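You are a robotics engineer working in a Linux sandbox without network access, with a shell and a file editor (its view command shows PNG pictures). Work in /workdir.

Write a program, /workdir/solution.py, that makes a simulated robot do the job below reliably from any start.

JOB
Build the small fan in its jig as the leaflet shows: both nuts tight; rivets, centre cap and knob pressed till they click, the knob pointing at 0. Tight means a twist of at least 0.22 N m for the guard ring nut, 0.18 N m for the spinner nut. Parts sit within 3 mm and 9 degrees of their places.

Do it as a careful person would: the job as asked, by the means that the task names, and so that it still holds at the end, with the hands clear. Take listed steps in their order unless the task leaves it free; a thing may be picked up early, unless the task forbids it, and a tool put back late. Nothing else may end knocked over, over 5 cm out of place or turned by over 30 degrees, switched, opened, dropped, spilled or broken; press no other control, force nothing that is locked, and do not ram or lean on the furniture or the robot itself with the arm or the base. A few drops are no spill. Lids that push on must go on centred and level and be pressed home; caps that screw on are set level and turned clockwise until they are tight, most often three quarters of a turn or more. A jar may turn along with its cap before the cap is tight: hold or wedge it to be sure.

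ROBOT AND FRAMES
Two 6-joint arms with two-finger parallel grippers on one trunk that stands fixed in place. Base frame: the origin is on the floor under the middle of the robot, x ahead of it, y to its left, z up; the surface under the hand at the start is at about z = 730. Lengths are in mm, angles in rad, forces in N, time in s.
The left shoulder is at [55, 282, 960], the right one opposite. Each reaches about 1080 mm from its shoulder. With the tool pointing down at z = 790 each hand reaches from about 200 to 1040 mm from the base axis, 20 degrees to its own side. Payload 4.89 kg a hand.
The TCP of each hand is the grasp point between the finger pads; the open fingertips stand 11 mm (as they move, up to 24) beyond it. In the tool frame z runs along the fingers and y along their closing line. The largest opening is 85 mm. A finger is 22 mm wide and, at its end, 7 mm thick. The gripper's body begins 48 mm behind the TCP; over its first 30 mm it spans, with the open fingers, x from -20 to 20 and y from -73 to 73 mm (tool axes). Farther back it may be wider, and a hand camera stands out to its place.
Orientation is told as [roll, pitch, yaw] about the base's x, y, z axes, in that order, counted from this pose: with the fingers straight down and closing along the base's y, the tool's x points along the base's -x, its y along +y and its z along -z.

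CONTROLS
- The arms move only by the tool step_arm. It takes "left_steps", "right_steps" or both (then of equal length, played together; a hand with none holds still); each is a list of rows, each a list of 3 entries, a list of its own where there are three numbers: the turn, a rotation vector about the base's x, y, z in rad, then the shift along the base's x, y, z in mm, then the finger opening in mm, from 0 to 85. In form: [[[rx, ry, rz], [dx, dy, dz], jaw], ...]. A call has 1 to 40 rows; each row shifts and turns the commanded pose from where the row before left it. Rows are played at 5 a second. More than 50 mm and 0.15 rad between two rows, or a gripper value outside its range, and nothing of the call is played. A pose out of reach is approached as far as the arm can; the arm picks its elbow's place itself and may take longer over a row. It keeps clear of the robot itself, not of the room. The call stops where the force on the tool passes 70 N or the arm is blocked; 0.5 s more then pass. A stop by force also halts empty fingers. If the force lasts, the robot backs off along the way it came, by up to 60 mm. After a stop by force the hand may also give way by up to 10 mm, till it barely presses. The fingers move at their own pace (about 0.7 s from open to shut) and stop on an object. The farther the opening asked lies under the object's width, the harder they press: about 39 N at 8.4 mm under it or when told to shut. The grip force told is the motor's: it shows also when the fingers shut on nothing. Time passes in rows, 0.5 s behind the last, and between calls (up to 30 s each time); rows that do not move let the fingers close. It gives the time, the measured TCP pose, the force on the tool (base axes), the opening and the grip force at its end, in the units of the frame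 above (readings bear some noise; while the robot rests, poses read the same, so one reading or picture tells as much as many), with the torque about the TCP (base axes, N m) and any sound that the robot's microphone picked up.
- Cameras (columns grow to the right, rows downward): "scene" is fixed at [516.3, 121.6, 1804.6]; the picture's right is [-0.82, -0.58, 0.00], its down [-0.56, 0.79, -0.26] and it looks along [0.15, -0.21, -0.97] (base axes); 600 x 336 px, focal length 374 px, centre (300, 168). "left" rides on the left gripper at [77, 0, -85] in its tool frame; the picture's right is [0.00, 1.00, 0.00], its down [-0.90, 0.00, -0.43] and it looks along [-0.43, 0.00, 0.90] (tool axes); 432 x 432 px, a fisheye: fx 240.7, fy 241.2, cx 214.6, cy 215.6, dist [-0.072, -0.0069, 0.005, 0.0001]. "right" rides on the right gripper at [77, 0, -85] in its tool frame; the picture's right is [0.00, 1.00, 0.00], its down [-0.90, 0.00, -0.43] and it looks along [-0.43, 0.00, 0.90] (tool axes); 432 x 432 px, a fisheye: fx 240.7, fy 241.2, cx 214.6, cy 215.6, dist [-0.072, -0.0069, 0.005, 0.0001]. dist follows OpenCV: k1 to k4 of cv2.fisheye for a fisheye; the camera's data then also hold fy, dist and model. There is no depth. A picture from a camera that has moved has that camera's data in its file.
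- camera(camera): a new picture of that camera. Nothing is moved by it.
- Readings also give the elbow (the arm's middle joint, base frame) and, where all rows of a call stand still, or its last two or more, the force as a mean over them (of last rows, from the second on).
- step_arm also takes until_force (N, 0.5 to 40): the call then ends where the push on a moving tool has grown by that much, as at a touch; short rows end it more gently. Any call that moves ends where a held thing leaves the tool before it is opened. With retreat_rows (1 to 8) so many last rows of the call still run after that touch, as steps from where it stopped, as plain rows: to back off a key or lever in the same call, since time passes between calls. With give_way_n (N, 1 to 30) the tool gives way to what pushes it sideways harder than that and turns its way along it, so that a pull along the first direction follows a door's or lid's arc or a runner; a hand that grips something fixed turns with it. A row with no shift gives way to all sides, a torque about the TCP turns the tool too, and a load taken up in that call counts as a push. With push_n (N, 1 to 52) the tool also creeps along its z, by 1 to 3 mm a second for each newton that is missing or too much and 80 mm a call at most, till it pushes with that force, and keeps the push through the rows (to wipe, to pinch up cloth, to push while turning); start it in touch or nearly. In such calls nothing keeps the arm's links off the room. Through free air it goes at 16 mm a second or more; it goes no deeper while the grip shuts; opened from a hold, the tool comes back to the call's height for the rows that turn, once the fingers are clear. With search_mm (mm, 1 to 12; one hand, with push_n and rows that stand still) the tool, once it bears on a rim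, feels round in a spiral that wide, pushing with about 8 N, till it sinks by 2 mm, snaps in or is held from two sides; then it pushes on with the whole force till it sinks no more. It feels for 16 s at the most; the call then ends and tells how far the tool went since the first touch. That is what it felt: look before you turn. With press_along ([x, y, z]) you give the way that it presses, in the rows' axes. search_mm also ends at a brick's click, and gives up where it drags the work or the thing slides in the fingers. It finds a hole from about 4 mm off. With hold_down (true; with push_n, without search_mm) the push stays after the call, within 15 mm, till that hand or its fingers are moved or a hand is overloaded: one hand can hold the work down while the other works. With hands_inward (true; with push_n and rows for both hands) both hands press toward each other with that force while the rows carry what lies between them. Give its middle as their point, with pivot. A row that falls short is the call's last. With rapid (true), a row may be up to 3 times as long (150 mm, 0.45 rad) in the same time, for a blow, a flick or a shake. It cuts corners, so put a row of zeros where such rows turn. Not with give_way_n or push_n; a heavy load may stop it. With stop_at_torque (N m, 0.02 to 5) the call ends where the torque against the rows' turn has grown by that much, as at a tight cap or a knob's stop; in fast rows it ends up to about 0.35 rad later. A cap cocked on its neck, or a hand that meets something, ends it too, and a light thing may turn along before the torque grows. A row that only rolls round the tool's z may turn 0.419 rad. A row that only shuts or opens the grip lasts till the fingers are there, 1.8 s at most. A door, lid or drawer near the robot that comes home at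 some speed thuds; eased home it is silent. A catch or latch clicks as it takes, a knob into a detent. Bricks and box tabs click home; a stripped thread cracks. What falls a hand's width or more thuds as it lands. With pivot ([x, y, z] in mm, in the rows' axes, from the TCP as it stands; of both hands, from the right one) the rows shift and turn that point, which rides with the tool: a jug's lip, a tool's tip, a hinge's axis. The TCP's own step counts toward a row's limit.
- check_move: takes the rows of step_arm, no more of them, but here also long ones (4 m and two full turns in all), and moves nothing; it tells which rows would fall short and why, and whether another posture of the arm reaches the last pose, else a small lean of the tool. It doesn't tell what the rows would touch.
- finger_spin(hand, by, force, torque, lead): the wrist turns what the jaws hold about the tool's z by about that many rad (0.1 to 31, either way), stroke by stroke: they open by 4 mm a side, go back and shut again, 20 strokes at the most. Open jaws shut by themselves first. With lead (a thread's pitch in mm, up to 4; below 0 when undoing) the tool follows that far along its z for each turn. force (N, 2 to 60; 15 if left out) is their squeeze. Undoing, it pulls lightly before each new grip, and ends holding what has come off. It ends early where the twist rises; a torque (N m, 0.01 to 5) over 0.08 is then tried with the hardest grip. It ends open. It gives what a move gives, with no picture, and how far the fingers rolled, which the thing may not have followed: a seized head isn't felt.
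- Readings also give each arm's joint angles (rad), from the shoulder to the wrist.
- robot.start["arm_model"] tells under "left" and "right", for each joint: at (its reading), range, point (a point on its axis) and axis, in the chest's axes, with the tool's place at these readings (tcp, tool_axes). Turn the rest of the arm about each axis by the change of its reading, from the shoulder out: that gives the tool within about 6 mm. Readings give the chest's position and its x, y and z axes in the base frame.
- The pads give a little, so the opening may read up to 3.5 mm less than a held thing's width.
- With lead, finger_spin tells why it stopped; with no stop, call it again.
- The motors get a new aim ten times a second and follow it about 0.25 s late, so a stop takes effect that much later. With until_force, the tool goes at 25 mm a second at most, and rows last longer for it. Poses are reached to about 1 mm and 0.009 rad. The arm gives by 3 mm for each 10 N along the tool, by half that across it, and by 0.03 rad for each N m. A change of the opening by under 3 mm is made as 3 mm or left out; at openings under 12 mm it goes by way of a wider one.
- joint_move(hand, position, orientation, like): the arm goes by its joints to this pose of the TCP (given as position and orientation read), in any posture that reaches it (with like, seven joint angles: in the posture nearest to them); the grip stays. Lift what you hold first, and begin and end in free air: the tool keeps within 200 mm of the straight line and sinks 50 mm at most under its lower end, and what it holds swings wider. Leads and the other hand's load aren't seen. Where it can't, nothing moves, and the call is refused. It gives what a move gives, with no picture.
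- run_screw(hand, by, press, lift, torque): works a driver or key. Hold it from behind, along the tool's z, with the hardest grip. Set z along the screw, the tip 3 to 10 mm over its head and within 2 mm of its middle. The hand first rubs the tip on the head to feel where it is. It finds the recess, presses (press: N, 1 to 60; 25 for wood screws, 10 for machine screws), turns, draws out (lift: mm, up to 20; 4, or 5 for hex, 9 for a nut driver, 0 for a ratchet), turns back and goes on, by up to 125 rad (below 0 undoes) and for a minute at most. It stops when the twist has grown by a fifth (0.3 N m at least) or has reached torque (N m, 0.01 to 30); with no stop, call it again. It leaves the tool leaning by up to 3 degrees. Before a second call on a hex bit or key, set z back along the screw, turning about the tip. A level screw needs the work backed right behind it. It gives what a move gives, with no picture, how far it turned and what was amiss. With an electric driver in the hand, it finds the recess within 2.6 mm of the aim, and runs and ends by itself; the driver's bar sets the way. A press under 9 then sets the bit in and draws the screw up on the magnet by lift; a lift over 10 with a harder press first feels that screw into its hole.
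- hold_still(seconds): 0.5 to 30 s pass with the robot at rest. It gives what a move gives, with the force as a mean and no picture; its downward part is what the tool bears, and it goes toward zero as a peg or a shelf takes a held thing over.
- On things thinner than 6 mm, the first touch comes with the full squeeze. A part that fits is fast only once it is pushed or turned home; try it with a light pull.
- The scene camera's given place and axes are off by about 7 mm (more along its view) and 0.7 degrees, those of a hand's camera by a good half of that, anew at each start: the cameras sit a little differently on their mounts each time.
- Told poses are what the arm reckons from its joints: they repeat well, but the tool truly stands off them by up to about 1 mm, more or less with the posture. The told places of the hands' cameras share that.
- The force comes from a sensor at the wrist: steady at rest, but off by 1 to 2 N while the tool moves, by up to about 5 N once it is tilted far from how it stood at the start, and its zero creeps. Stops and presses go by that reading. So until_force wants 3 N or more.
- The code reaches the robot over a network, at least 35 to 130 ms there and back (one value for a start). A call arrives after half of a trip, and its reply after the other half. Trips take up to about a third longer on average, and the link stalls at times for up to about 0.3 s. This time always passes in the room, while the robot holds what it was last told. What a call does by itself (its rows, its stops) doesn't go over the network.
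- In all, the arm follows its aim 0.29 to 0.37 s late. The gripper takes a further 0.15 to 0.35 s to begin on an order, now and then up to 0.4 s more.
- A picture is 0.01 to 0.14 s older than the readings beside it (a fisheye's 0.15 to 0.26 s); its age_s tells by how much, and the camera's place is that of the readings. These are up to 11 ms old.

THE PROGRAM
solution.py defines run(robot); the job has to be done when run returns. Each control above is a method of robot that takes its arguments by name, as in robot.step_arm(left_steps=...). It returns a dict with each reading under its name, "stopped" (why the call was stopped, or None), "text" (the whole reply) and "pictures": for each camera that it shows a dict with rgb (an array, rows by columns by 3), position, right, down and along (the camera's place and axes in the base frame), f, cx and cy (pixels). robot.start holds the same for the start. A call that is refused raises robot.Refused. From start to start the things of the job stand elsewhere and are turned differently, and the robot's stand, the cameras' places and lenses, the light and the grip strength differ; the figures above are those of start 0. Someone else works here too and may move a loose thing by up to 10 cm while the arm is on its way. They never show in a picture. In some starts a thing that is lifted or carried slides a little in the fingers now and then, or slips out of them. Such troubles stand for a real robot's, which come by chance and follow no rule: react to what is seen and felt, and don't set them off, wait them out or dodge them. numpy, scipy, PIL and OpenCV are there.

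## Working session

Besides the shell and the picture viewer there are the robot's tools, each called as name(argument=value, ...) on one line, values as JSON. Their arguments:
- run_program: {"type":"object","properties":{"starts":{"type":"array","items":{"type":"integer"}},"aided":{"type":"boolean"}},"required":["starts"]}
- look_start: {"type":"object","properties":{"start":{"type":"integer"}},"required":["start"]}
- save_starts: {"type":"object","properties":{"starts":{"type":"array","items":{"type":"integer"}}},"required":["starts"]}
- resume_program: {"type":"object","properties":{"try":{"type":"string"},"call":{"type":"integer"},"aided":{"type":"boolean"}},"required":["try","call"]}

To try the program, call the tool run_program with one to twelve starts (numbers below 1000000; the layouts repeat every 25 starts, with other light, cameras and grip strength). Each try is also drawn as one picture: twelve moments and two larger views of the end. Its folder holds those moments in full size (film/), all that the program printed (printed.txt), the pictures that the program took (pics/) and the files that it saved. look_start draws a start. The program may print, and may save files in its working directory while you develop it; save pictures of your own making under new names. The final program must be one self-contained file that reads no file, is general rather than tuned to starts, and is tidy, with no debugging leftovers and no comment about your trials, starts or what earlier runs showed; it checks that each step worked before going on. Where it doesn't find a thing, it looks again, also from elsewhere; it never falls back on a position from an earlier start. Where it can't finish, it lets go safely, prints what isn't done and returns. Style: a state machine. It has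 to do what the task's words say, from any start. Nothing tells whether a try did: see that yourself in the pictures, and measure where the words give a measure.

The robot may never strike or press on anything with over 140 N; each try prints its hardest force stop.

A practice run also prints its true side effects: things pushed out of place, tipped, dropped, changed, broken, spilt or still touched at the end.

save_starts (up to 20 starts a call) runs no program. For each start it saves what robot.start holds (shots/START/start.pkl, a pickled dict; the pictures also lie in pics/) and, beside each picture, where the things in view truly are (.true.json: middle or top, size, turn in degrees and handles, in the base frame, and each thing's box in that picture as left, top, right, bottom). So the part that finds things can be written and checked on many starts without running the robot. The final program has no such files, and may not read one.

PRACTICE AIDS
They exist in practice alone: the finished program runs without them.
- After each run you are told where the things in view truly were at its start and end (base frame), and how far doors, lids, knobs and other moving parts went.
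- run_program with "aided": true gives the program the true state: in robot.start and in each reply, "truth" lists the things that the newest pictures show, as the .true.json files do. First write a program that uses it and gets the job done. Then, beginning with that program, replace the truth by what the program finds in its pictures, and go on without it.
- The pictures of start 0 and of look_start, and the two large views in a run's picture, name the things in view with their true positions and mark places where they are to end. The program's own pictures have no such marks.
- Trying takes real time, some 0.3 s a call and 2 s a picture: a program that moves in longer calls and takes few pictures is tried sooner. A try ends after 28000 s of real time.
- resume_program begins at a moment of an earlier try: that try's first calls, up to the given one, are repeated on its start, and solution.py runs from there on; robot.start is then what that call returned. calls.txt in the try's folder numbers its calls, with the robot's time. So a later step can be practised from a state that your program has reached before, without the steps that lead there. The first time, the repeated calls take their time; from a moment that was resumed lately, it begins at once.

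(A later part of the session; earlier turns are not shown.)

```bash
cd /workdir && ls -la src dev tmp | head -100 && wc src/*.py && cat src/a_base.py src/b_arm.py
```

```text
dev:
total 96
drwxr-xr-x 2 agent agent 4096 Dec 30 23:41 .
drwxr-xr-x 9 agent agent 4096 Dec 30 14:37 ..
-rw-r--r-- 1 agent agent  946 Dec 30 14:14 e1.py
-rw-r--r-- 1 agent agent 2972 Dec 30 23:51 e10.py
-rw-r--r-- 1 agent agent 1650 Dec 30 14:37 e2.py
-rw-r--r-- 1 agent agent 1460 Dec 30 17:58 e3.py
-rw-r--r-- 1 agent agent  926 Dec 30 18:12 e4.py
-rw-r--r-- 1 agent agent 1355 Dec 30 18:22 e5.py
-rw-r--r-- 1 agent agent 1759 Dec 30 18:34 e6.py
-rw-r--r-- 1 agent agent 2483 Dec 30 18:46 e7.py
-rw-r--r-- 1 agent agent 3558 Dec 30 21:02 e8.py
-rw-r--r-- 1 agent agent 1452 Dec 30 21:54 e9.py
-rw-r--r-- 1 agent agent 1295 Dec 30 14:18 edge.py
-rw-r--r-- 1 agent agent 2195 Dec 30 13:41 geo.py
-rw-r--r-- 1 agent agent 4204 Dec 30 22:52 harness.py
-rwxr-xr-x 1 agent agent  430 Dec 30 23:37 lg.sh
-rw-r--r-- 1 agent agent 3628 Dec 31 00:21 main.py
-rw-r--r-- 1 agent agent  836 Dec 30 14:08 mont.py
-rw-r--r-- 1 agent agent 1910 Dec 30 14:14 mv.py
-rw-r--r-- 1 agent agent 3809 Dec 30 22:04 off.py
-rw-r--r-- 1 agent agent  757 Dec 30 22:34 sim.py
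-rwxr-xr-x 1 agent agent  108 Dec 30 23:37 sum.sh
-rw-r--r-- 1 agent agent 1590 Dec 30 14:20 view.py

src:
total 120
drwxr-xr-x 2 agent agent  4096 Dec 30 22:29 .
drwxr-xr-x 9 agent agent  4096 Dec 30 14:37 ..
-rw-r--r-- 1 agent agent  2417 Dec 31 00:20 a_base.py
-rw-r--r-- 1 agent agent  8505 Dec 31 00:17 b_arm.py
-rw-r--r-- 1 agent agent 13676 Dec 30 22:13 c_vision.py
-rw-r--r-- 1 agent agent  4431 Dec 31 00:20 d_jig.py
-rw-r--r-- 1 agent agent 17970 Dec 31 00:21 e_parts.py
-rw-r--r-- 1 agent agent  4716 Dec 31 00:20 f_find.py
-rw-r--r-- 1 agent agent  9388 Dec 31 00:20 g_cell.py
-rw-r--r-- 1 agent agent  5929 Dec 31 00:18 h_plan.py
-rw-r--r-- 1 agent agent 22813 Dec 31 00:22 i_job.py

tmp:
total 6008
drwxr-xr-x 3 agent agent    4096 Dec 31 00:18 .
drwxr-xr-x 9 agent agent    4096 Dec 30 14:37 ..
-rw-r--r-- 1 agent agent 1886545 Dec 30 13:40 a.png
-rw-r--r-- 1 agent agent    1451 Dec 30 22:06 a.py
-rw-r--r-- 1 agent agent 1948457 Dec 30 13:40 b.png
-rw-r--r-- 1 agent agent     527 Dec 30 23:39 body.py
-rw-r--r-- 1 agent agent     276 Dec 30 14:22 cal.pkl
-rw-r--r-- 1 agent agent    2451 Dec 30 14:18 cal.py
-rw-r--r-- 1 agent agent     293 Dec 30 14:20 cal10.pkl
-rw-r--r-- 1 agent agent    1286 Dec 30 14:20 cal10.py
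-rw-r--r-- 1 agent agent    2685 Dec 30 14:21 cal2.py
-rw-r--r-- 1 agent agent    2638 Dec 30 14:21 cal3.py
-rw-r--r-- 1 agent agent    2318 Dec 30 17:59 ck0000.pkl
-rw-r--r-- 1 agent agent    6227 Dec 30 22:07 g_cell_old.py
-rw-r--r-- 1 agent agent      15 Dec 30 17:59 log.txt
-rw-r--r-- 1 agent agent 1776929 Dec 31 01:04 m.png
-rw-r--r-- 1 agent agent  420028 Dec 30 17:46 m2.png
-rw-r--r-- 1 agent agent     556 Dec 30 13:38 mont.py
-rw-r--r-- 1 agent agent    1108 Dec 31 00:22 o1
-rw-r--r-- 1 agent agent     961 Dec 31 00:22 o2
drwxr-xr-x 2 agent agent    4096 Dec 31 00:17 src_v1
-rw-r--r-- 1 agent agent     236 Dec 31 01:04 t.py
-rw-r--r-- 1 agent agent     522 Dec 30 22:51 t2.py
-rw-r--r-- 1 agent agent     853 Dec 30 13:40 tab.py
-rw-r--r-- 1 agent agent    2036 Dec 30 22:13 tf.py
-rw-r--r-- 1 agent agent     624 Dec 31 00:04 th.py
-rw-r--r-- 1 agent agent     978 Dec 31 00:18 th2.py
-rw-r--r-- 1 agent agent    1265 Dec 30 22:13 tp.py
-rw-r--r-- 1 agent agent    2493 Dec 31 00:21 tplan.py
-rw-r--r-- 1 agent agent     705 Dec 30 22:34 ty.py
-rw-r--r-- 1 agent agent     263 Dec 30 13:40 up.py
   94   328  2417 src/a_base.py
  177  1051  8505 src/b_arm.py
  263  1771 13676 src/c_vision.py
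   85   622  4431 src/d_jig.py
  409  2520 17970 src/e_parts.py
   95   631  4716 src/f_find.py
  182  1182  9388 src/g_cell.py
  122   799  5929 src/h_plan.py
  462  2586 22813 src/i_job.py
 1889 11490 89845 total
"""Build the small fan in its jig.

Lengths are in mm, angles in rad.  Poses are 4 x 4 matrices.  The jig frame has its origin on the
motor's axis at the height of the table top, with x pointing from the dial to the motor.
"""
from collections import Counter, namedtuple
from copy import copy
from functools import lru_cache

import cv2
import numpy as np
from scipy.ndimage import map_coordinates, maximum_filter
from scipy.spatial.transform import Rotation

UP = np.array([0.0, 0.0, 1.0])
DOWN_AXES = np.diag([-1.0, 1.0, -1.0])


class Setback(Exception):
    """A step did not work this time; it may be tried again."""


# ---------------------------------------------------------------- poses

def turn(vector):
    return Rotation.from_rotvec(vector).as_matrix()


def pose(position=(0, 0, 0), axes=None, yaw=0.0):
    T = np.eye(4)
    T[:3, :3] = turn([0, 0, yaw]) if axes is None else axes
    T[:3, 3] = position
    return T


def tool_pose(position, yaw=0.0, lean=0.0, roll=0.0):
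    """Fingers down, then leaning forward (away from the hand's camera), then turned by yaw."""
    return pose(position, Rotation.from_euler("xyz", [roll, -lean, yaw]).as_matrix() @ DOWN_AXES)


def inverse(T):
    return pose(-T[:3, :3].T @ T[:3, 3], T[:3, :3].T)


def apply(T, points):
    return np.asarray(points, float) @ T[:3, :3].T + T[:3, 3]


def shifted(T, by):
    return pose(T[:3, 3] + by, T[:3, :3])


def raised(T, height):
    return shifted(T, UP * height)


def nudged(T, step):
    """T moved in its own frame by three lengths and three turns."""
    return T @ pose(step[:3], turn(step[3:]))


def difference(A, B):
    """The shift and the turn, in base axes, that lead from A to B."""
    return B[:3, 3] - A[:3, 3], Rotation.from_matrix(B[:3, :3] @ A[:3, :3].T).as_rotvec()


def distance(A, B):
    return float(np.linalg.norm(A[:3, 3] - B[:3, 3]))


def yaw_of(T):
    return float(np.arctan2(T[1, 0] - T[0, 1], T[0, 0] + T[1, 1]))


def tilt_of(T):
    return float(np.arccos(np.clip(T[2, 2], -1, 1)))


def level(T, height):
    """T set level at that height."""
    return pose([*T[:2, 3], height], yaw=yaw_of(T))


def wrap(angle, period=2 * np.pi):
    return (angle + period / 2) % period - period / 2


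def unit(v):
    return v / (np.linalg.norm(v, axis=-1, keepdims=True) + 1e-12)


def heading(angle):
    return np.stack([np.cos(angle), np.sin(angle), 0 * np.asarray(angle, float)], -1)


# ---------------------------------------------------------------- the arms

CAMERA_PLACE, CAMERA_AXIS = np.array([77.0, 0.0, -85.0]), np.array([-0.43, 0.0, 0.903])
OPEN = 85.0


def fingertip(opening):
    """How far the fingertips stand beyond the TCP; they advance as the linkage closes."""
    swing = (opening / 2 - 4.9) / 57.1
    return 11.0 + 0.93 * (57.1 * np.sqrt(1 - swing ** 2) - 43.0)


@lru_cache(maxsize=None)
def hull(opening):
    """Points on the outside of the gripper and its camera, in the tool frame."""
    tip, half = fingertip(opening), opening / 2
    finger = [(11, half + out, tip - back) for out, back in (
        (0, 0), (3.5, 0), (7, 0), (0, 7), (9, 7), (0, 14), (11, 12), (13, 18), (17, 24), (21, 30))]
    sections = [*finger, (14, half + 24, tip - 36), (20, half + 31, -48), (20, 68, -72),
                *((20, y, -48) for y in np.arange(0, half + 20, 14))]
    points = [(x * a, y * b, z) for x, y, z in sections for a in (-1, -0.5, 0, 0.5, 1) for b in (-1, 1)]
    around = heading(np.arange(16) * np.pi / 8)
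    body = [around * radius + UP * z for radius, z in ((30, -72), (40, -80), (42, -110), (46, -140), (46, -170))]
    box = np.array([(a, b, c) for a in (-20, 0, 20) for b in (-18, 0, 18) for c in (-20, 14)])
    return np.vstack([points, *body, CAMERA_PLACE + box])


# What is left of the arm's length, of the room before the trunk and of the wrist's range (below zero: nothing);
# the last joint's angle; where the wrist's joints and the forearm's end are.
Posture = namedtuple("Posture", "stretch room supple roll wrist")


class Reach:
    """Closed-form reach of one arm in its usual posture, from the robot's arm model."""

    def __init__(self, model, chest):
        points, axes = np.array(model["point"]) + chest, np.array(model["axis"])
        tcp, side = np.array(model["tcp"]) + chest, axes[1]

        def span(a, b):
            return np.linalg.norm(np.cross(b - a, side))

        self.base = points[0]
        self.length = span(points[1], points[3]) + span(points[3], points[4])
        self.neck = abs((points[6] - points[5]) @ axes[5])
        self.hand = abs((tcp - points[5]) @ axes[6])
        self.offset = (points[6] - points[0]) @ side
        self.roll_limit = model["range"][6][1] - 0.12

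    def solve(self, T):
        x, z = T[:3, 0], T[:3, 2]
        centre = T[:3, 3] - self.hand * z
        flat = (centre - self.base)[:2]
        bearing = np.arctan2(flat[1], flat[0]) - np.arcsin(np.clip(self.offset / np.hypot(*flat), -1, 1))
        ahead = heading(bearing)
        across = np.array([-z[2] * ahead[0], -z[2] * ahead[1], z @ ahead])
        axis = unit(across)
        wrist = centre - self.neck * axis
        out, high = (wrist - self.base) @ ahead, wrist[2] - self.base[2]
        roll = np.arctan2(-axis @ T[:3, 1], -axis @ x)
        supple = min(self.roll_limit - abs(roll), np.linalg.norm(across) - 0.45)
        joints = np.array([centre, wrist, wrist - self.offset * heading(bearing + np.pi / 2)])
        return Posture(self.length - np.hypot(out, high), out - 215.0, 200.0 * supple, roll, joints)


class Hand:
    """One arm with its gripper and camera."""

    def __init__(self, robot, name, start):
        self.robot, self.name = robot, name
        self.side = 1 if name == "left" else -1
        self.reach = Reach(start["arm_model"][name], np.array(start["chest position"]))
        self.mount = np.zeros(6)
        self.jaw, self.clicked = OPEN, False
        self.read(start)
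        self.aim = self.at

    def read(self, reply):
        roll, pitch, yaw = reply[self.name + "_orientation"]
        self.at = tool_pose(reply[self.name + "_position"], yaw, -pitch, roll)
        self.force = np.array(reply[self.name + "_wrist_force"])
        self.width = reply[self.name + "_grip_width"]
        self.stopped, self.text = reply["stopped"] or "", reply["text"]
        self.listen(reply)

    def listen(self, reply):
        self.clicked |= any(line.startswith("heard") and ("snap" in line or "click" in line)
                            for line in reply["text"].split("\n"))

    def play(self, path, rest=0, **options):
        """Play the poses as rows, then `rest` still rows.  True if nothing stopped the hand."""
        path = list(path)
        path += [path[-1] if path else self.aim] * rest
        for first in range(0, len(path), 40):
            rows = []
            for T in path[first:first + 40]:
                shift, rotation = difference(self.aim, T)
                shift, rotation = shift.round(1), rotation.round(3)
                rows.append([rotation.tolist(), shift.tolist(), round(float(self.jaw), 1)])
                self.aim = pose(self.aim[:3, 3] + shift, turn(rotation) @ self.aim[:3, :3])
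            self.read(self.robot.step_arm(**{self.name + "_steps": rows}, **options))
            if self.stopped or "out of reach" in self.text:
                self.aim = self.at
                return False
        return True

    def line(self, goal, stride=30.0, start=None):
        start = self.aim if start is None else start
        shift, rotation = difference(start, goal)
        count = int(max(1, np.ceil(np.linalg.norm(shift) / stride), np.ceil(np.linalg.norm(rotation) / 0.12)))
        return [pose(start[:3, 3] + shift * k / count, turn(rotation * k / count) @ start[:3, :3])
                for k in range(1, count + 1)]

    def glide(self, path, rest=2):
        """Follow the poses through free air.  At rest the aim is drawn toward where the hand truly is."""
        if not self.play(path, rest):
            raise Setback(f"the {self.name} hand was held up: {self.stopped or 'out of reach'}")
        if rest >= 2:
            shift, rotation = difference(self.aim, self.at)
            self.aim = pose(self.aim[:3, 3] + shift * (1.0 if np.linalg.norm(shift) > 1.5 else 0.3),
                            turn(rotation * (1.0 if np.linalg.norm(rotation) > 0.018 else 0.3)) @ self.aim[:3, :3])

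    def move(self, goal, stride=30.0, rest=2):
        self.glide(self.line(goal, stride), rest)

    def settle(self, goal, tolerance):
        """Move to the goal, and take out what the joints' dead band leaves by short hops."""
        self.move(goal, 10.0)
        for _ in range(4):
            shift, rotation = difference(self.at, goal)
            if np.linalg.norm(shift[:2]) < tolerance and np.linalg.norm(rotation) < 0.025 * tolerance:
                return
            hop = pose(goal[:3, 3] + UP * 2.5, turn([0, 0, 0.02]) @ goal[:3, :3])
            self.glide([hop, hop, goal])

    def touch(self, way, force, stride=2.0):
        """Shift by the vector till the hand meets something.  True if it did."""
        start = self.aim
        if self.play(self.line(shifted(start, way), stride), until_force=force):
            return False
        if "as was asked" not in self.stopped:
            raise Setback(f"the {self.name} hand was held up: {self.stopped or 'out of reach'}")
        self.aim = shifted(start, unit(way) * (difference(start, self.at)[0] @ unit(way)))
        return True

    def press(self, force, **options):
        """Push straight down with the force, then ease off.  Returns the pose under the push."""
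        self.play([], rest=7, push_n=force, press_along=[0, 0, -1], **options)
        pressed = self.at
        if not self.stopped:
            self.play([], rest=5, push_n=2.0, press_along=[0, 0, -1])
        self.aim = self.at
        return pressed

    def twist(self, angle, stride, pitch=0.0, **options):
        """Turn about the tool's axis, following a thread of that pitch.  True if nothing stopped the hand."""
        turns = np.linspace(0, angle, int(abs(angle) / stride) + 2)[1:]
        return self.play([raised(self.aim @ pose(yaw=a), -a * pitch / (2 * np.pi)) for a in turns],
                         rapid=stride > 0.15, **options)

    def room_to_turn(self, sense):
        """How far the last joint can still turn the tool clockwise (sense 1) or back (sense -1)."""
        return max(0.0, self.reach.roll_limit + sense * self.reach.solve(self.aim).roll)

    def spin(self, **options):
        self.read(self.robot.finger_spin(hand=self.name, **options))
        self.aim, self.jaw = self.at, self.width

    def grip(self, opening):
        self.jaw = float(np.clip(opening, 0.0, OPEN))
        self.play([], rest=1)

    def picture(self):
        reply = self.robot.camera(camera=self.name)
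        self.listen(reply)
        return View(reply["pictures"][self.name], self)
```

```bash
cd /workdir && cat src/c_vision.py src/d_jig.py
```

```text
# ---------------------------------------------------------------- pictures and edge fitting

Edge = namedtuple("Edge", "feature points outward along")
LEAST_STEP = {"light": 0.18, "dark": 0.18, "green": 0.07, "grey": 0.09, "lime": 0.07, "black": 0.2, "any": 0.1}


class View:
    """A fisheye picture with the pose of its camera and of the tool that carries it."""

    def __init__(self, picture, hand):
        self.rgb = picture["rgb"]
        self.focal = np.array([picture["f"], picture["fy"]])
        self.centre = np.array([picture["cx"], picture["cy"]])
        self.dist = np.array(picture["dist"])
        left, _, right = np.linalg.svd(np.array([picture["right"], picture["down"], picture["along"]]).T)
        self.told = pose(picture["position"], left @ right)
        self.place(nudged(self.told, hand.mount))
        self.tool, self.opening = hand.at, hand.width
        colour = cv2.GaussianBlur(self.rgb.astype(np.float32), (0, 0), 0.6) + 6
        r, g, b = colour.transpose(2, 0, 1)
        total = r + g + b
        self.features = {"light": np.log(total), "dark": -np.log(total), "grey": 3 * (b - r) / total,
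                         "green": 3 * (g - (r + b) / 2) / total, "lime": 3 * (g - r) / total,
                         "black": -np.log(np.maximum(1.8 * r - b, 0.4 * r))}
        self.free = self.unhidden()
        wood = (self.free > 0) & (self.features["lime"] < -0.1)
        for name, low, high in (("grey", 0.12, 0.36), ("green", 0.1, 0.3)):
            over = self.features[name] - (np.median(self.features[name][wood]) if wood.any() else 0.0)
            self.features[name + "ness"] = np.clip((over - low) / (high - low), 0, 1)

    def place(self, camera):
        self.camera, self.eye = camera, camera[:3, 3]

    def project(self, points, camera=None):
        camera = self.camera if camera is None else camera
        q = (np.asarray(points, float) - camera[:3, 3]) @ camera[:3, :3]
        off = np.hypot(q[..., 0], q[..., 1]) + 1e-9
        angle = np.arctan2(off, q[..., 2])
        bent = angle * (1 + angle ** 2 * np.polyval(self.dist[::-1], np.minimum(angle, 1.4) ** 2))
        return q[..., :2] * (bent / off)[..., None] * self.focal + self.centre

    def unhidden(self):
        """1 where the picture shows the room: inside the lens's circle and not behind the fingers."""
        height, width = self.rgb.shape[:2]
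        free = np.zeros((height, width), np.uint8)
        cv2.circle(free, tuple(int(v) for v in self.centre), 232, 1, -1)
        tip, half = fingertip(self.opening), self.opening / 2
        blocks = [[(x, s * y, z) for x in (-deep, deep) for y in ys for z in zs]
                  for s in (-1, 1) for deep, ys, zs in (
                      (12, (half - 0.5, half + 8.5), (tip + 0.5, tip - 38)),
                      (11, (half + 2, half + 15), (tip - 16, tip - 38)),
                      (15, (half + 2, half + 25), (tip - 34, tip - 60)),
                      (20, (0, half + 33), (-52, -84)))]
        for block in blocks:
            self.blot(free, apply(self.tool, block))
        return cv2.erode(free, np.ones((5, 5), np.uint8), borderValue=0)

    def blot(self, free, points):
        outline = cv2.convexHull(self.project(points).astype(np.float32))
        cv2.fillConvexPoly(free, np.round(outline).astype(np.int32), 0)

    def past(self, points):
        """This view, without what is hidden behind the body that the points span."""
        view, free = copy(self), np.ones_like(self.free)
        self.blot(free, points)
        view.free = self.free & cv2.erode(free, np.ones((5, 5), np.uint8))
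        return view

    def sample(self, feature, pixels):
        return map_coordinates(self.features[feature], [pixels[..., 1], pixels[..., 0]], order=1, mode="nearest")

    def fall(self, feature, inner, outer):
        """How much the feature falls from the inner pixels to the outer; "any" is any change of colour."""
        if feature != "any":
            return self.sample(feature, inner) - self.sample(feature, outer)
        return np.sqrt(sum((weight * self.fall(name, inner, outer)) ** 2
                           for name, weight in (("light", 0.6), ("grey", 1.0), ("green", 1.0))))

    def shows(self, pixels):
        return map_coordinates(self.free, [pixels[..., 1], pixels[..., 0]], order=0, cval=0) > 0

    def normals(self, T, edge):
        """The edge's pixels, and unit vectors across it that point to the outside."""
        pixels = self.project(apply(T, edge.points))
        along = unit(self.project(apply(T, edge.points + 0.1 * edge.along)) - pixels)
        across = along[:, ::-1] * [1, -1]
        outward = self.project(apply(T, edge.points + 0.1 * edge.outward)) - pixels
        return pixels, across * np.sign(np.sum(across * outward, 1))[:, None]

    def seek(self, T, edge, reach, offset=0.0):
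        """Where the feature falls most steeply across the edge, within reach pixels of it."""
        pixels, across = self.normals(T, edge)
        pixels = pixels + offset
        steps = np.arange(-reach - 1, reach + 1.01, 0.25)
        scan = pixels[:, None] + steps[:, None] * across[:, None]
        fall, steps = self.fall(edge.feature, scan[:, :-6], scan[:, 6:]), steps[3:-3]
        best = np.argmax(fall * np.exp(-0.5 * (steps / (1.5 * reach)) ** 2), 1)
        peak = fall[np.arange(len(best)), best]
        weight = np.clip(fall - 0.6 * peak[:, None], 0, None) * (np.abs(steps - steps[best][:, None]) <= 1.5)
        found = pixels + across * (weight @ steps / (weight.sum(1) + 1e-9))[:, None]
        seen = self.shows(pixels) & self.shows(found)
        good = seen & (peak > LEAST_STEP[edge.feature]) & (best > 0) & (best < len(steps) - 1)
        return found, across, good, seen

    def response(self, T, edges, offsets):
        """How well the picture bears out the edges (0 to 1), for each of the pixel offsets."""
        total, count = np.zeros(len(offsets)), 0
        for edge in edges:
            pixels, across = self.normals(T, edge)
            at = pixels[None] + offsets[:, None]
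            fall = self.fall(edge.feature, at - 1.2 * across, at + 1.2 * across)
            total += (np.clip(fall / (3 * LEAST_STEP[edge.feature]), -0.3, 1) * self.shows(at)).sum(1)
            count += self.shows(pixels).sum()
        return total / max(count, 12)

    def best_offset(self, T, edges, reach, stride=1.0):
        """The shift in the picture that suits the edges best, and how well."""
        steps = np.arange(-reach, reach + 0.1, stride)
        offsets = np.stack(np.meshgrid(steps, steps), -1).reshape(-1, 2)
        scores = self.response(T, edges, offsets)
        return offsets[np.argmax(scores)], scores.max()

    def plan(self, T, half, cell, features):
        """The features on the plane z = 0 of T as square maps (first index x), and where they are seen."""
        steps = np.arange(-half, half + 0.01, cell)
        x, y = np.meshgrid(steps, steps, indexing="ij")
        points = apply(T, np.stack([x, y, 0 * x], -1))
        pixels = self.project(points)
        return [self.sample(name, pixels) for name in features], self.shows(pixels), points


def circle(feature, centre, radius, count, inward=False):
    """A level circle whose inside (or, with inward, whose outside) is rich in the feature."""
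    angles = (np.arange(count) + 0.5) * 2 * np.pi / count
    radial = heading(angles)
    return Edge(feature, centre + radius * radial, -radial if inward else radial, heading(angles + np.pi / 2))


def segment(feature, start, end, outward, count):
    start, end = np.array(start, float), np.array(end, float)
    share = (np.arange(count)[:, None] + 0.5) / count
    return Edge(feature, start + share * (end - start), np.tile(np.array(outward, float), (count, 1)),
                np.tile(unit(end - start), (count, 1)))


def polygon(feature, corners, spacing, closed=True):
    """The sides of a nearly level polygon that is rich in the feature; corners run anticlockwise."""
    corners = np.array(corners, float)
    sides = list(zip(corners, np.roll(corners, -1, 0)))
    return [segment(feature, a, b, np.cross(unit(b - a), UP), max(1, round(np.linalg.norm(b - a) / spacing)))
            for a, b in (sides if closed else sides[:-1])]


def subset(edge, keep):
    return Edge(edge.feature, edge.points[keep], edge.outward[keep], edge.along[keep])


def joined(edges):
    """One edge for each feature."""
    names = sorted({edge.feature for edge in edges if len(edge.points)})
    return [Edge(name, *(np.vstack([edge[k] for edge in edges if edge.feature == name]) for k in (1, 2, 3)))
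            for name in names]


def repeated(edges, times):
    """The edges at each of `times` equal turns about z."""
    turns = [turn([0, 0, 2 * np.pi * k / times]) for k in range(times)]
    return [Edge(edge.feature, *(part @ R.T for part in edge[1:])) for R in turns for edge in edges]


def drum(feature, radius, bottom, top, eye, count=48):
    """The outline of an upright cylinder as seen from the eye."""
    edges = []
    for z, face_seen in ((top, eye[2] > top), (bottom, eye[2] < bottom)):
        rim = circle(feature, UP * z, radius, count)
        wall_seen = np.sum(rim.outward * (eye - rim.points), 1) > 0
        outward = rim.outward if face_seen else rim.outward * 0 + UP * np.sign(z - (top + bottom) / 2)
        edges.append(subset(rim._replace(outward=outward), wall_seen != face_seen))
    return edges + flanks(feature, (radius, bottom), (radius, top), eye, 2 * np.pi * radius / count)


def flanks(feature, lower, upper, eye, spacing):
    """The two sides of a steep cone between two rings (radius, height), as seen from the eye."""
    away = np.hypot(eye[0], eye[1])
    if away < 1.5 * upper[0]:
        return []
    count = max(2, int((upper[1] - lower[1]) / spacing * away / np.linalg.norm(eye)))
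    sides = [heading(np.arctan2(eye[1], eye[0]) + sign * np.arccos(upper[0] / away)) for sign in (-1, 1)]
    return [segment(feature, side * lower[0] + UP * lower[1], side * upper[0] + UP * upper[1], side, count)
            for side in sides]


def beside(edges, eye, radius, bottom, top):
    """The parts of the edges that are seen neither before nor behind an upright cylinder."""
    kept = []
    for edge in edges:
        ray = edge.points - eye
        limits = np.sort((np.array([bottom, top]) - eye[2]) / (ray[:, 2:] + 1e-9), 1)
        nearest = np.clip(-(ray[:, :2] @ eye[:2]) / (np.sum(ray[:, :2] ** 2, 1) + 1e-9), *limits.T)
        kept.append(subset(edge, np.linalg.norm(eye[:2] + nearest[:, None] * ray[:, :2], axis=1) > radius))
    return kept


def solve(misses, sigma, start, scale):
    """Robust Gauss-Newton: the parameters that make the misses (pixels) small, given their priors."""
    x, sigma = np.array(start, float), np.asarray(sigma, float)
    for _ in range(3):
        miss = misses(x)
        slope = np.stack([(misses(x + 1e-3 * step) - miss) / 1e-3 for step in np.diag(sigma)], 1)
        weight = 1 / (1 + (miss / scale) ** 2) / 0.6 ** 2
        normal = slope.T @ (slope * weight[:, None]) + np.eye(len(x))
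        x = x - sigma * np.linalg.solve(normal, slope.T @ (weight * miss) + x / sigma)
    return x


def fit(views, shape, guess, sigma, reaches=(4, 3, 2, 1.5), search=0, about=None):
    """The pose near the guess at which the shape's edges lie on those of the views, and the share that does.

    shape(eye) gives the edges that are seen from a place in the shape's frame.  sigma tells how far
    the pose may differ from the guess, along and about the axes of the pose `about` (else its own).
    With search, each view is first scanned that many pixels around the guess.
    """
    about = guess if about is None else about
    inner, x, share = inverse(about) @ guess, np.zeros(6), 0.0
    for number, reach in enumerate(reaches):
        T, sought, seen_count = nudged(about, x) @ inner, [], 0
        for view in views:
            edges = joined(shape(apply(inverse(T), view.eye)))
            offset = view.best_offset(T, edges, search)[0] if search and number == 0 else 0.0
            for edge in edges:
                found, across, good, seen = view.seek(T, edge, reach, offset)
                sought.append((view, edge.points[good], found[good], across[good]))
                seen_count += seen.sum()

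        def misses(step):
            moved = nudged(about, step) @ inner
            return np.concatenate([np.sum((view.project(apply(moved, points)) - found) * across, 1)
                                   for view, points, found, across in sought])

        if sum(len(item[1]) for item in sought) < 8:
            return T, 0.0
        x = solve(misses, sigma, x, 0.3 * (reach + (search if number == 0 else 0)))
        share = np.sum(np.abs(misses(x)) < 0.9) / max(seen_count, 20)
    return nudged(about, x) @ inner, float(share)


def disc_mean(image, radius, inner=-1.0):
    """The mean of the map over a disc (or ring) around each cell; radii are in cells."""
    steps = np.arange(-int(radius), int(radius) + 1)
    away = np.hypot(*np.meshgrid(steps, steps))
    kernel = ((away <= radius) & (away > inner)).astype(np.float32)
    return cv2.filter2D(image.astype(np.float32), -1, kernel / kernel.sum(), borderType=cv2.BORDER_CONSTANT)


def peaks(score, spacing, least, most=4):
    """The highest cells of the map, no two of them nearer than the spacing."""
    score, found = cv2.GaussianBlur(score.astype(np.float32), (0, 0), 1.0), []
    while len(found) < most and score.max() > least:
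        found.append(np.unravel_index(np.argmax(score), score.shape))
        cv2.circle(score, (int(found[-1][1]), int(found[-1][0])), int(spacing), 0.0, -1)
    return found


# ---------------------------------------------------------------- the jig

BOARD_TOP, BOARD_X, BOARD_Y = 9.0, (-225.0, 115.0), 400.0
TABLE_FRONT, WALL_Y = -262.0, -600.0
MOTOR_TOP, MOTOR_RADIUS = 83.0, 43.3
DIAL, DIAL_RADIUS = np.array([-168.0, 0.0, 45.7]), 32.2
POST_ANGLES = np.pi / 4 + np.arange(4) * np.pi / 2
POSTS, POST_TOP = heading(POST_ANGLES) * 121.5, 125.0
RACK_TOP = 23.0
RACK_HOLES = [(x, y) for x in (-149.5, -194.5) for y in (-335.0, -378.0)]
HOLDERS = [(-211.5, -105.5 - 78.0 * k, 17.5) for k in range(3)]
# What is fixed, as boxes (x from, x to, y from, y to, top) and as rings (x, y, inner, outer radius, top).
FIXED_BOXES = np.array([(TABLE_FRONT, 900, -900, 900, 0), (*BOARD_X, -BOARD_Y, BOARD_Y, BOARD_TOP),
                        (-208, -136, -393, -320, RACK_TOP), *((x - 8, x + 15, y - 8, y + 8, 25) for x, y, _ in HOLDERS),
                        (-180, -156, -60, 60, 26), (-14, 14, -60, 60, 28),
                        (170, 900, -900, 900, 110), (230, 900, -900, 900, 300)])
FIXED_RINGS = np.array([(0, 0, 0, 46, MOTOR_TOP + 1), (0, 0, 28, 33, 89), (0, 0, 0, 12, 99), (0, 0, 0, 8, 116),
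                        (0, 0, 0, 3, 130), (-60, 0, 0, 22, 50), (-100, 0, 0, 36, 48), (-135, 0, 0, 42, 46),
                        (-168, 0, 0, 44, 46), (-168, 0, 0, 3, 58),
                        *((x, y, 0, 10, POST_TOP) for x, y, _ in POSTS)])


def on_board(x, y):
    return (x > BOARD_X[0]) & (x < BOARD_X[1]) & (np.abs(y) < BOARD_Y)


def dial_shape(eye):
    return [circle("green", np.zeros(3), DIAL_RADIUS, 48)]


def jig_shape(eye):
    holes = [circle("dark", post + UP * POST_TOP, 4.9, 12) for post in POSTS]
    return [circle("grey", UP * MOTOR_TOP, MOTOR_RADIUS, 48), circle("green", DIAL, DIAL_RADIUS, 48), *holes]


def spot_jig(view, table):
    """The jig's pose from one picture: a green dial in a white base, and the motor's face beside it."""
    middle = view.eye + [110, 0, 0]
    (green, grey), seen, points = view.plan(pose([*middle[:2], table + DIAL[2]]), 330, 3.0, ("lime", "grey"))
    pale = np.clip(grey + 0.45, 0, 0.3) / 0.3 * seen
    leafy = np.clip(green / 0.15, 0, 1) * seen
    score = disc_mean(leafy, 9) * disc_mean(pale * (1 - leafy), 14, 11.5)
    best = (0.0, None)
    for cell in peaks(score, 15, 0.15):
        guesses = [pose([*points[cell][:2], table], yaw=yaw) @ pose(-DIAL * [1, 1, 0])
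                   for yaw in np.arange(-0.6, 0.61, 0.03)]
        guess = max(guesses, key=lambda T: view.response(T, jig_shape(None), np.zeros((1, 2)))[0])
        T, share = fit([view], jig_shape, guess, [10, 10, 8, 0.01, 0.01, 0.05], (6, 4, 3, 2), search=5)
        best = max(best, (share, T), key=lambda item: item[0])
    return best[1] if best[0] > 0.45 else None


def calibrate(views_by_hand, jig):
    """Each camera's true seat on its hand, and the jig's pose, from pictures taken at different turns."""
    edges = joined(jig_shape(None))
    views = [(k, view) for k, group in enumerate(views_by_hand) for view in group]
    mount_sigma, jitter_sigma = [5, 5, 5, 0.01, 0.01, 0.01], [0.2, 0.2, 0.2, 0.0005, 0.0005, 0.0005]
    hands = len(views_by_hand)
    sigma = np.r_[[20, 20, 10, 1e-4, 1e-4, 0.05], mount_sigma * hands, jitter_sigma * len(views)]
    x = np.zeros(len(sigma))

    def cameras(x):
        steps = x[6:].reshape(-1, 6)
        return [nudged(view.told, steps[k] + steps[hands + n]) for n, (k, view) in enumerate(views)]

    for number, reach in enumerate((5, 4, 3, 2, 1.5)):
        T, sought = nudged(jig, x[:6]), []
        for n, ((_, view), camera) in enumerate(zip(views, cameras(x))):
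            view.place(camera)
            offset = view.best_offset(T, edges, 18)[0] if number == 0 else 0.0
            for edge in edges:
                found, across, good, _ = view.seek(T, edge, reach, offset)
                sought.append((n, edge.points[good], found[good], across[good]))

        def misses(x):
            T, placed = nudged(jig, x[:6]), cameras(x)
            return np.concatenate([np.sum((views[n][1].project(apply(T, points), placed[n]) - found) * across, 1)
                                   for n, points, found, across in sought])

        x = solve(misses, sigma, x, 6.0 if number == 0 else 0.3 * reach)
    borne_out = np.sum(np.abs(misses(x)) < 0.7) / (len(views) * sum(len(edge.points) for edge in edges))
    T = nudged(jig, x[:6])
    return x[6:6 + 6 * hands].reshape(-1, 6), level(T, T[2, 3]), borne_out
```

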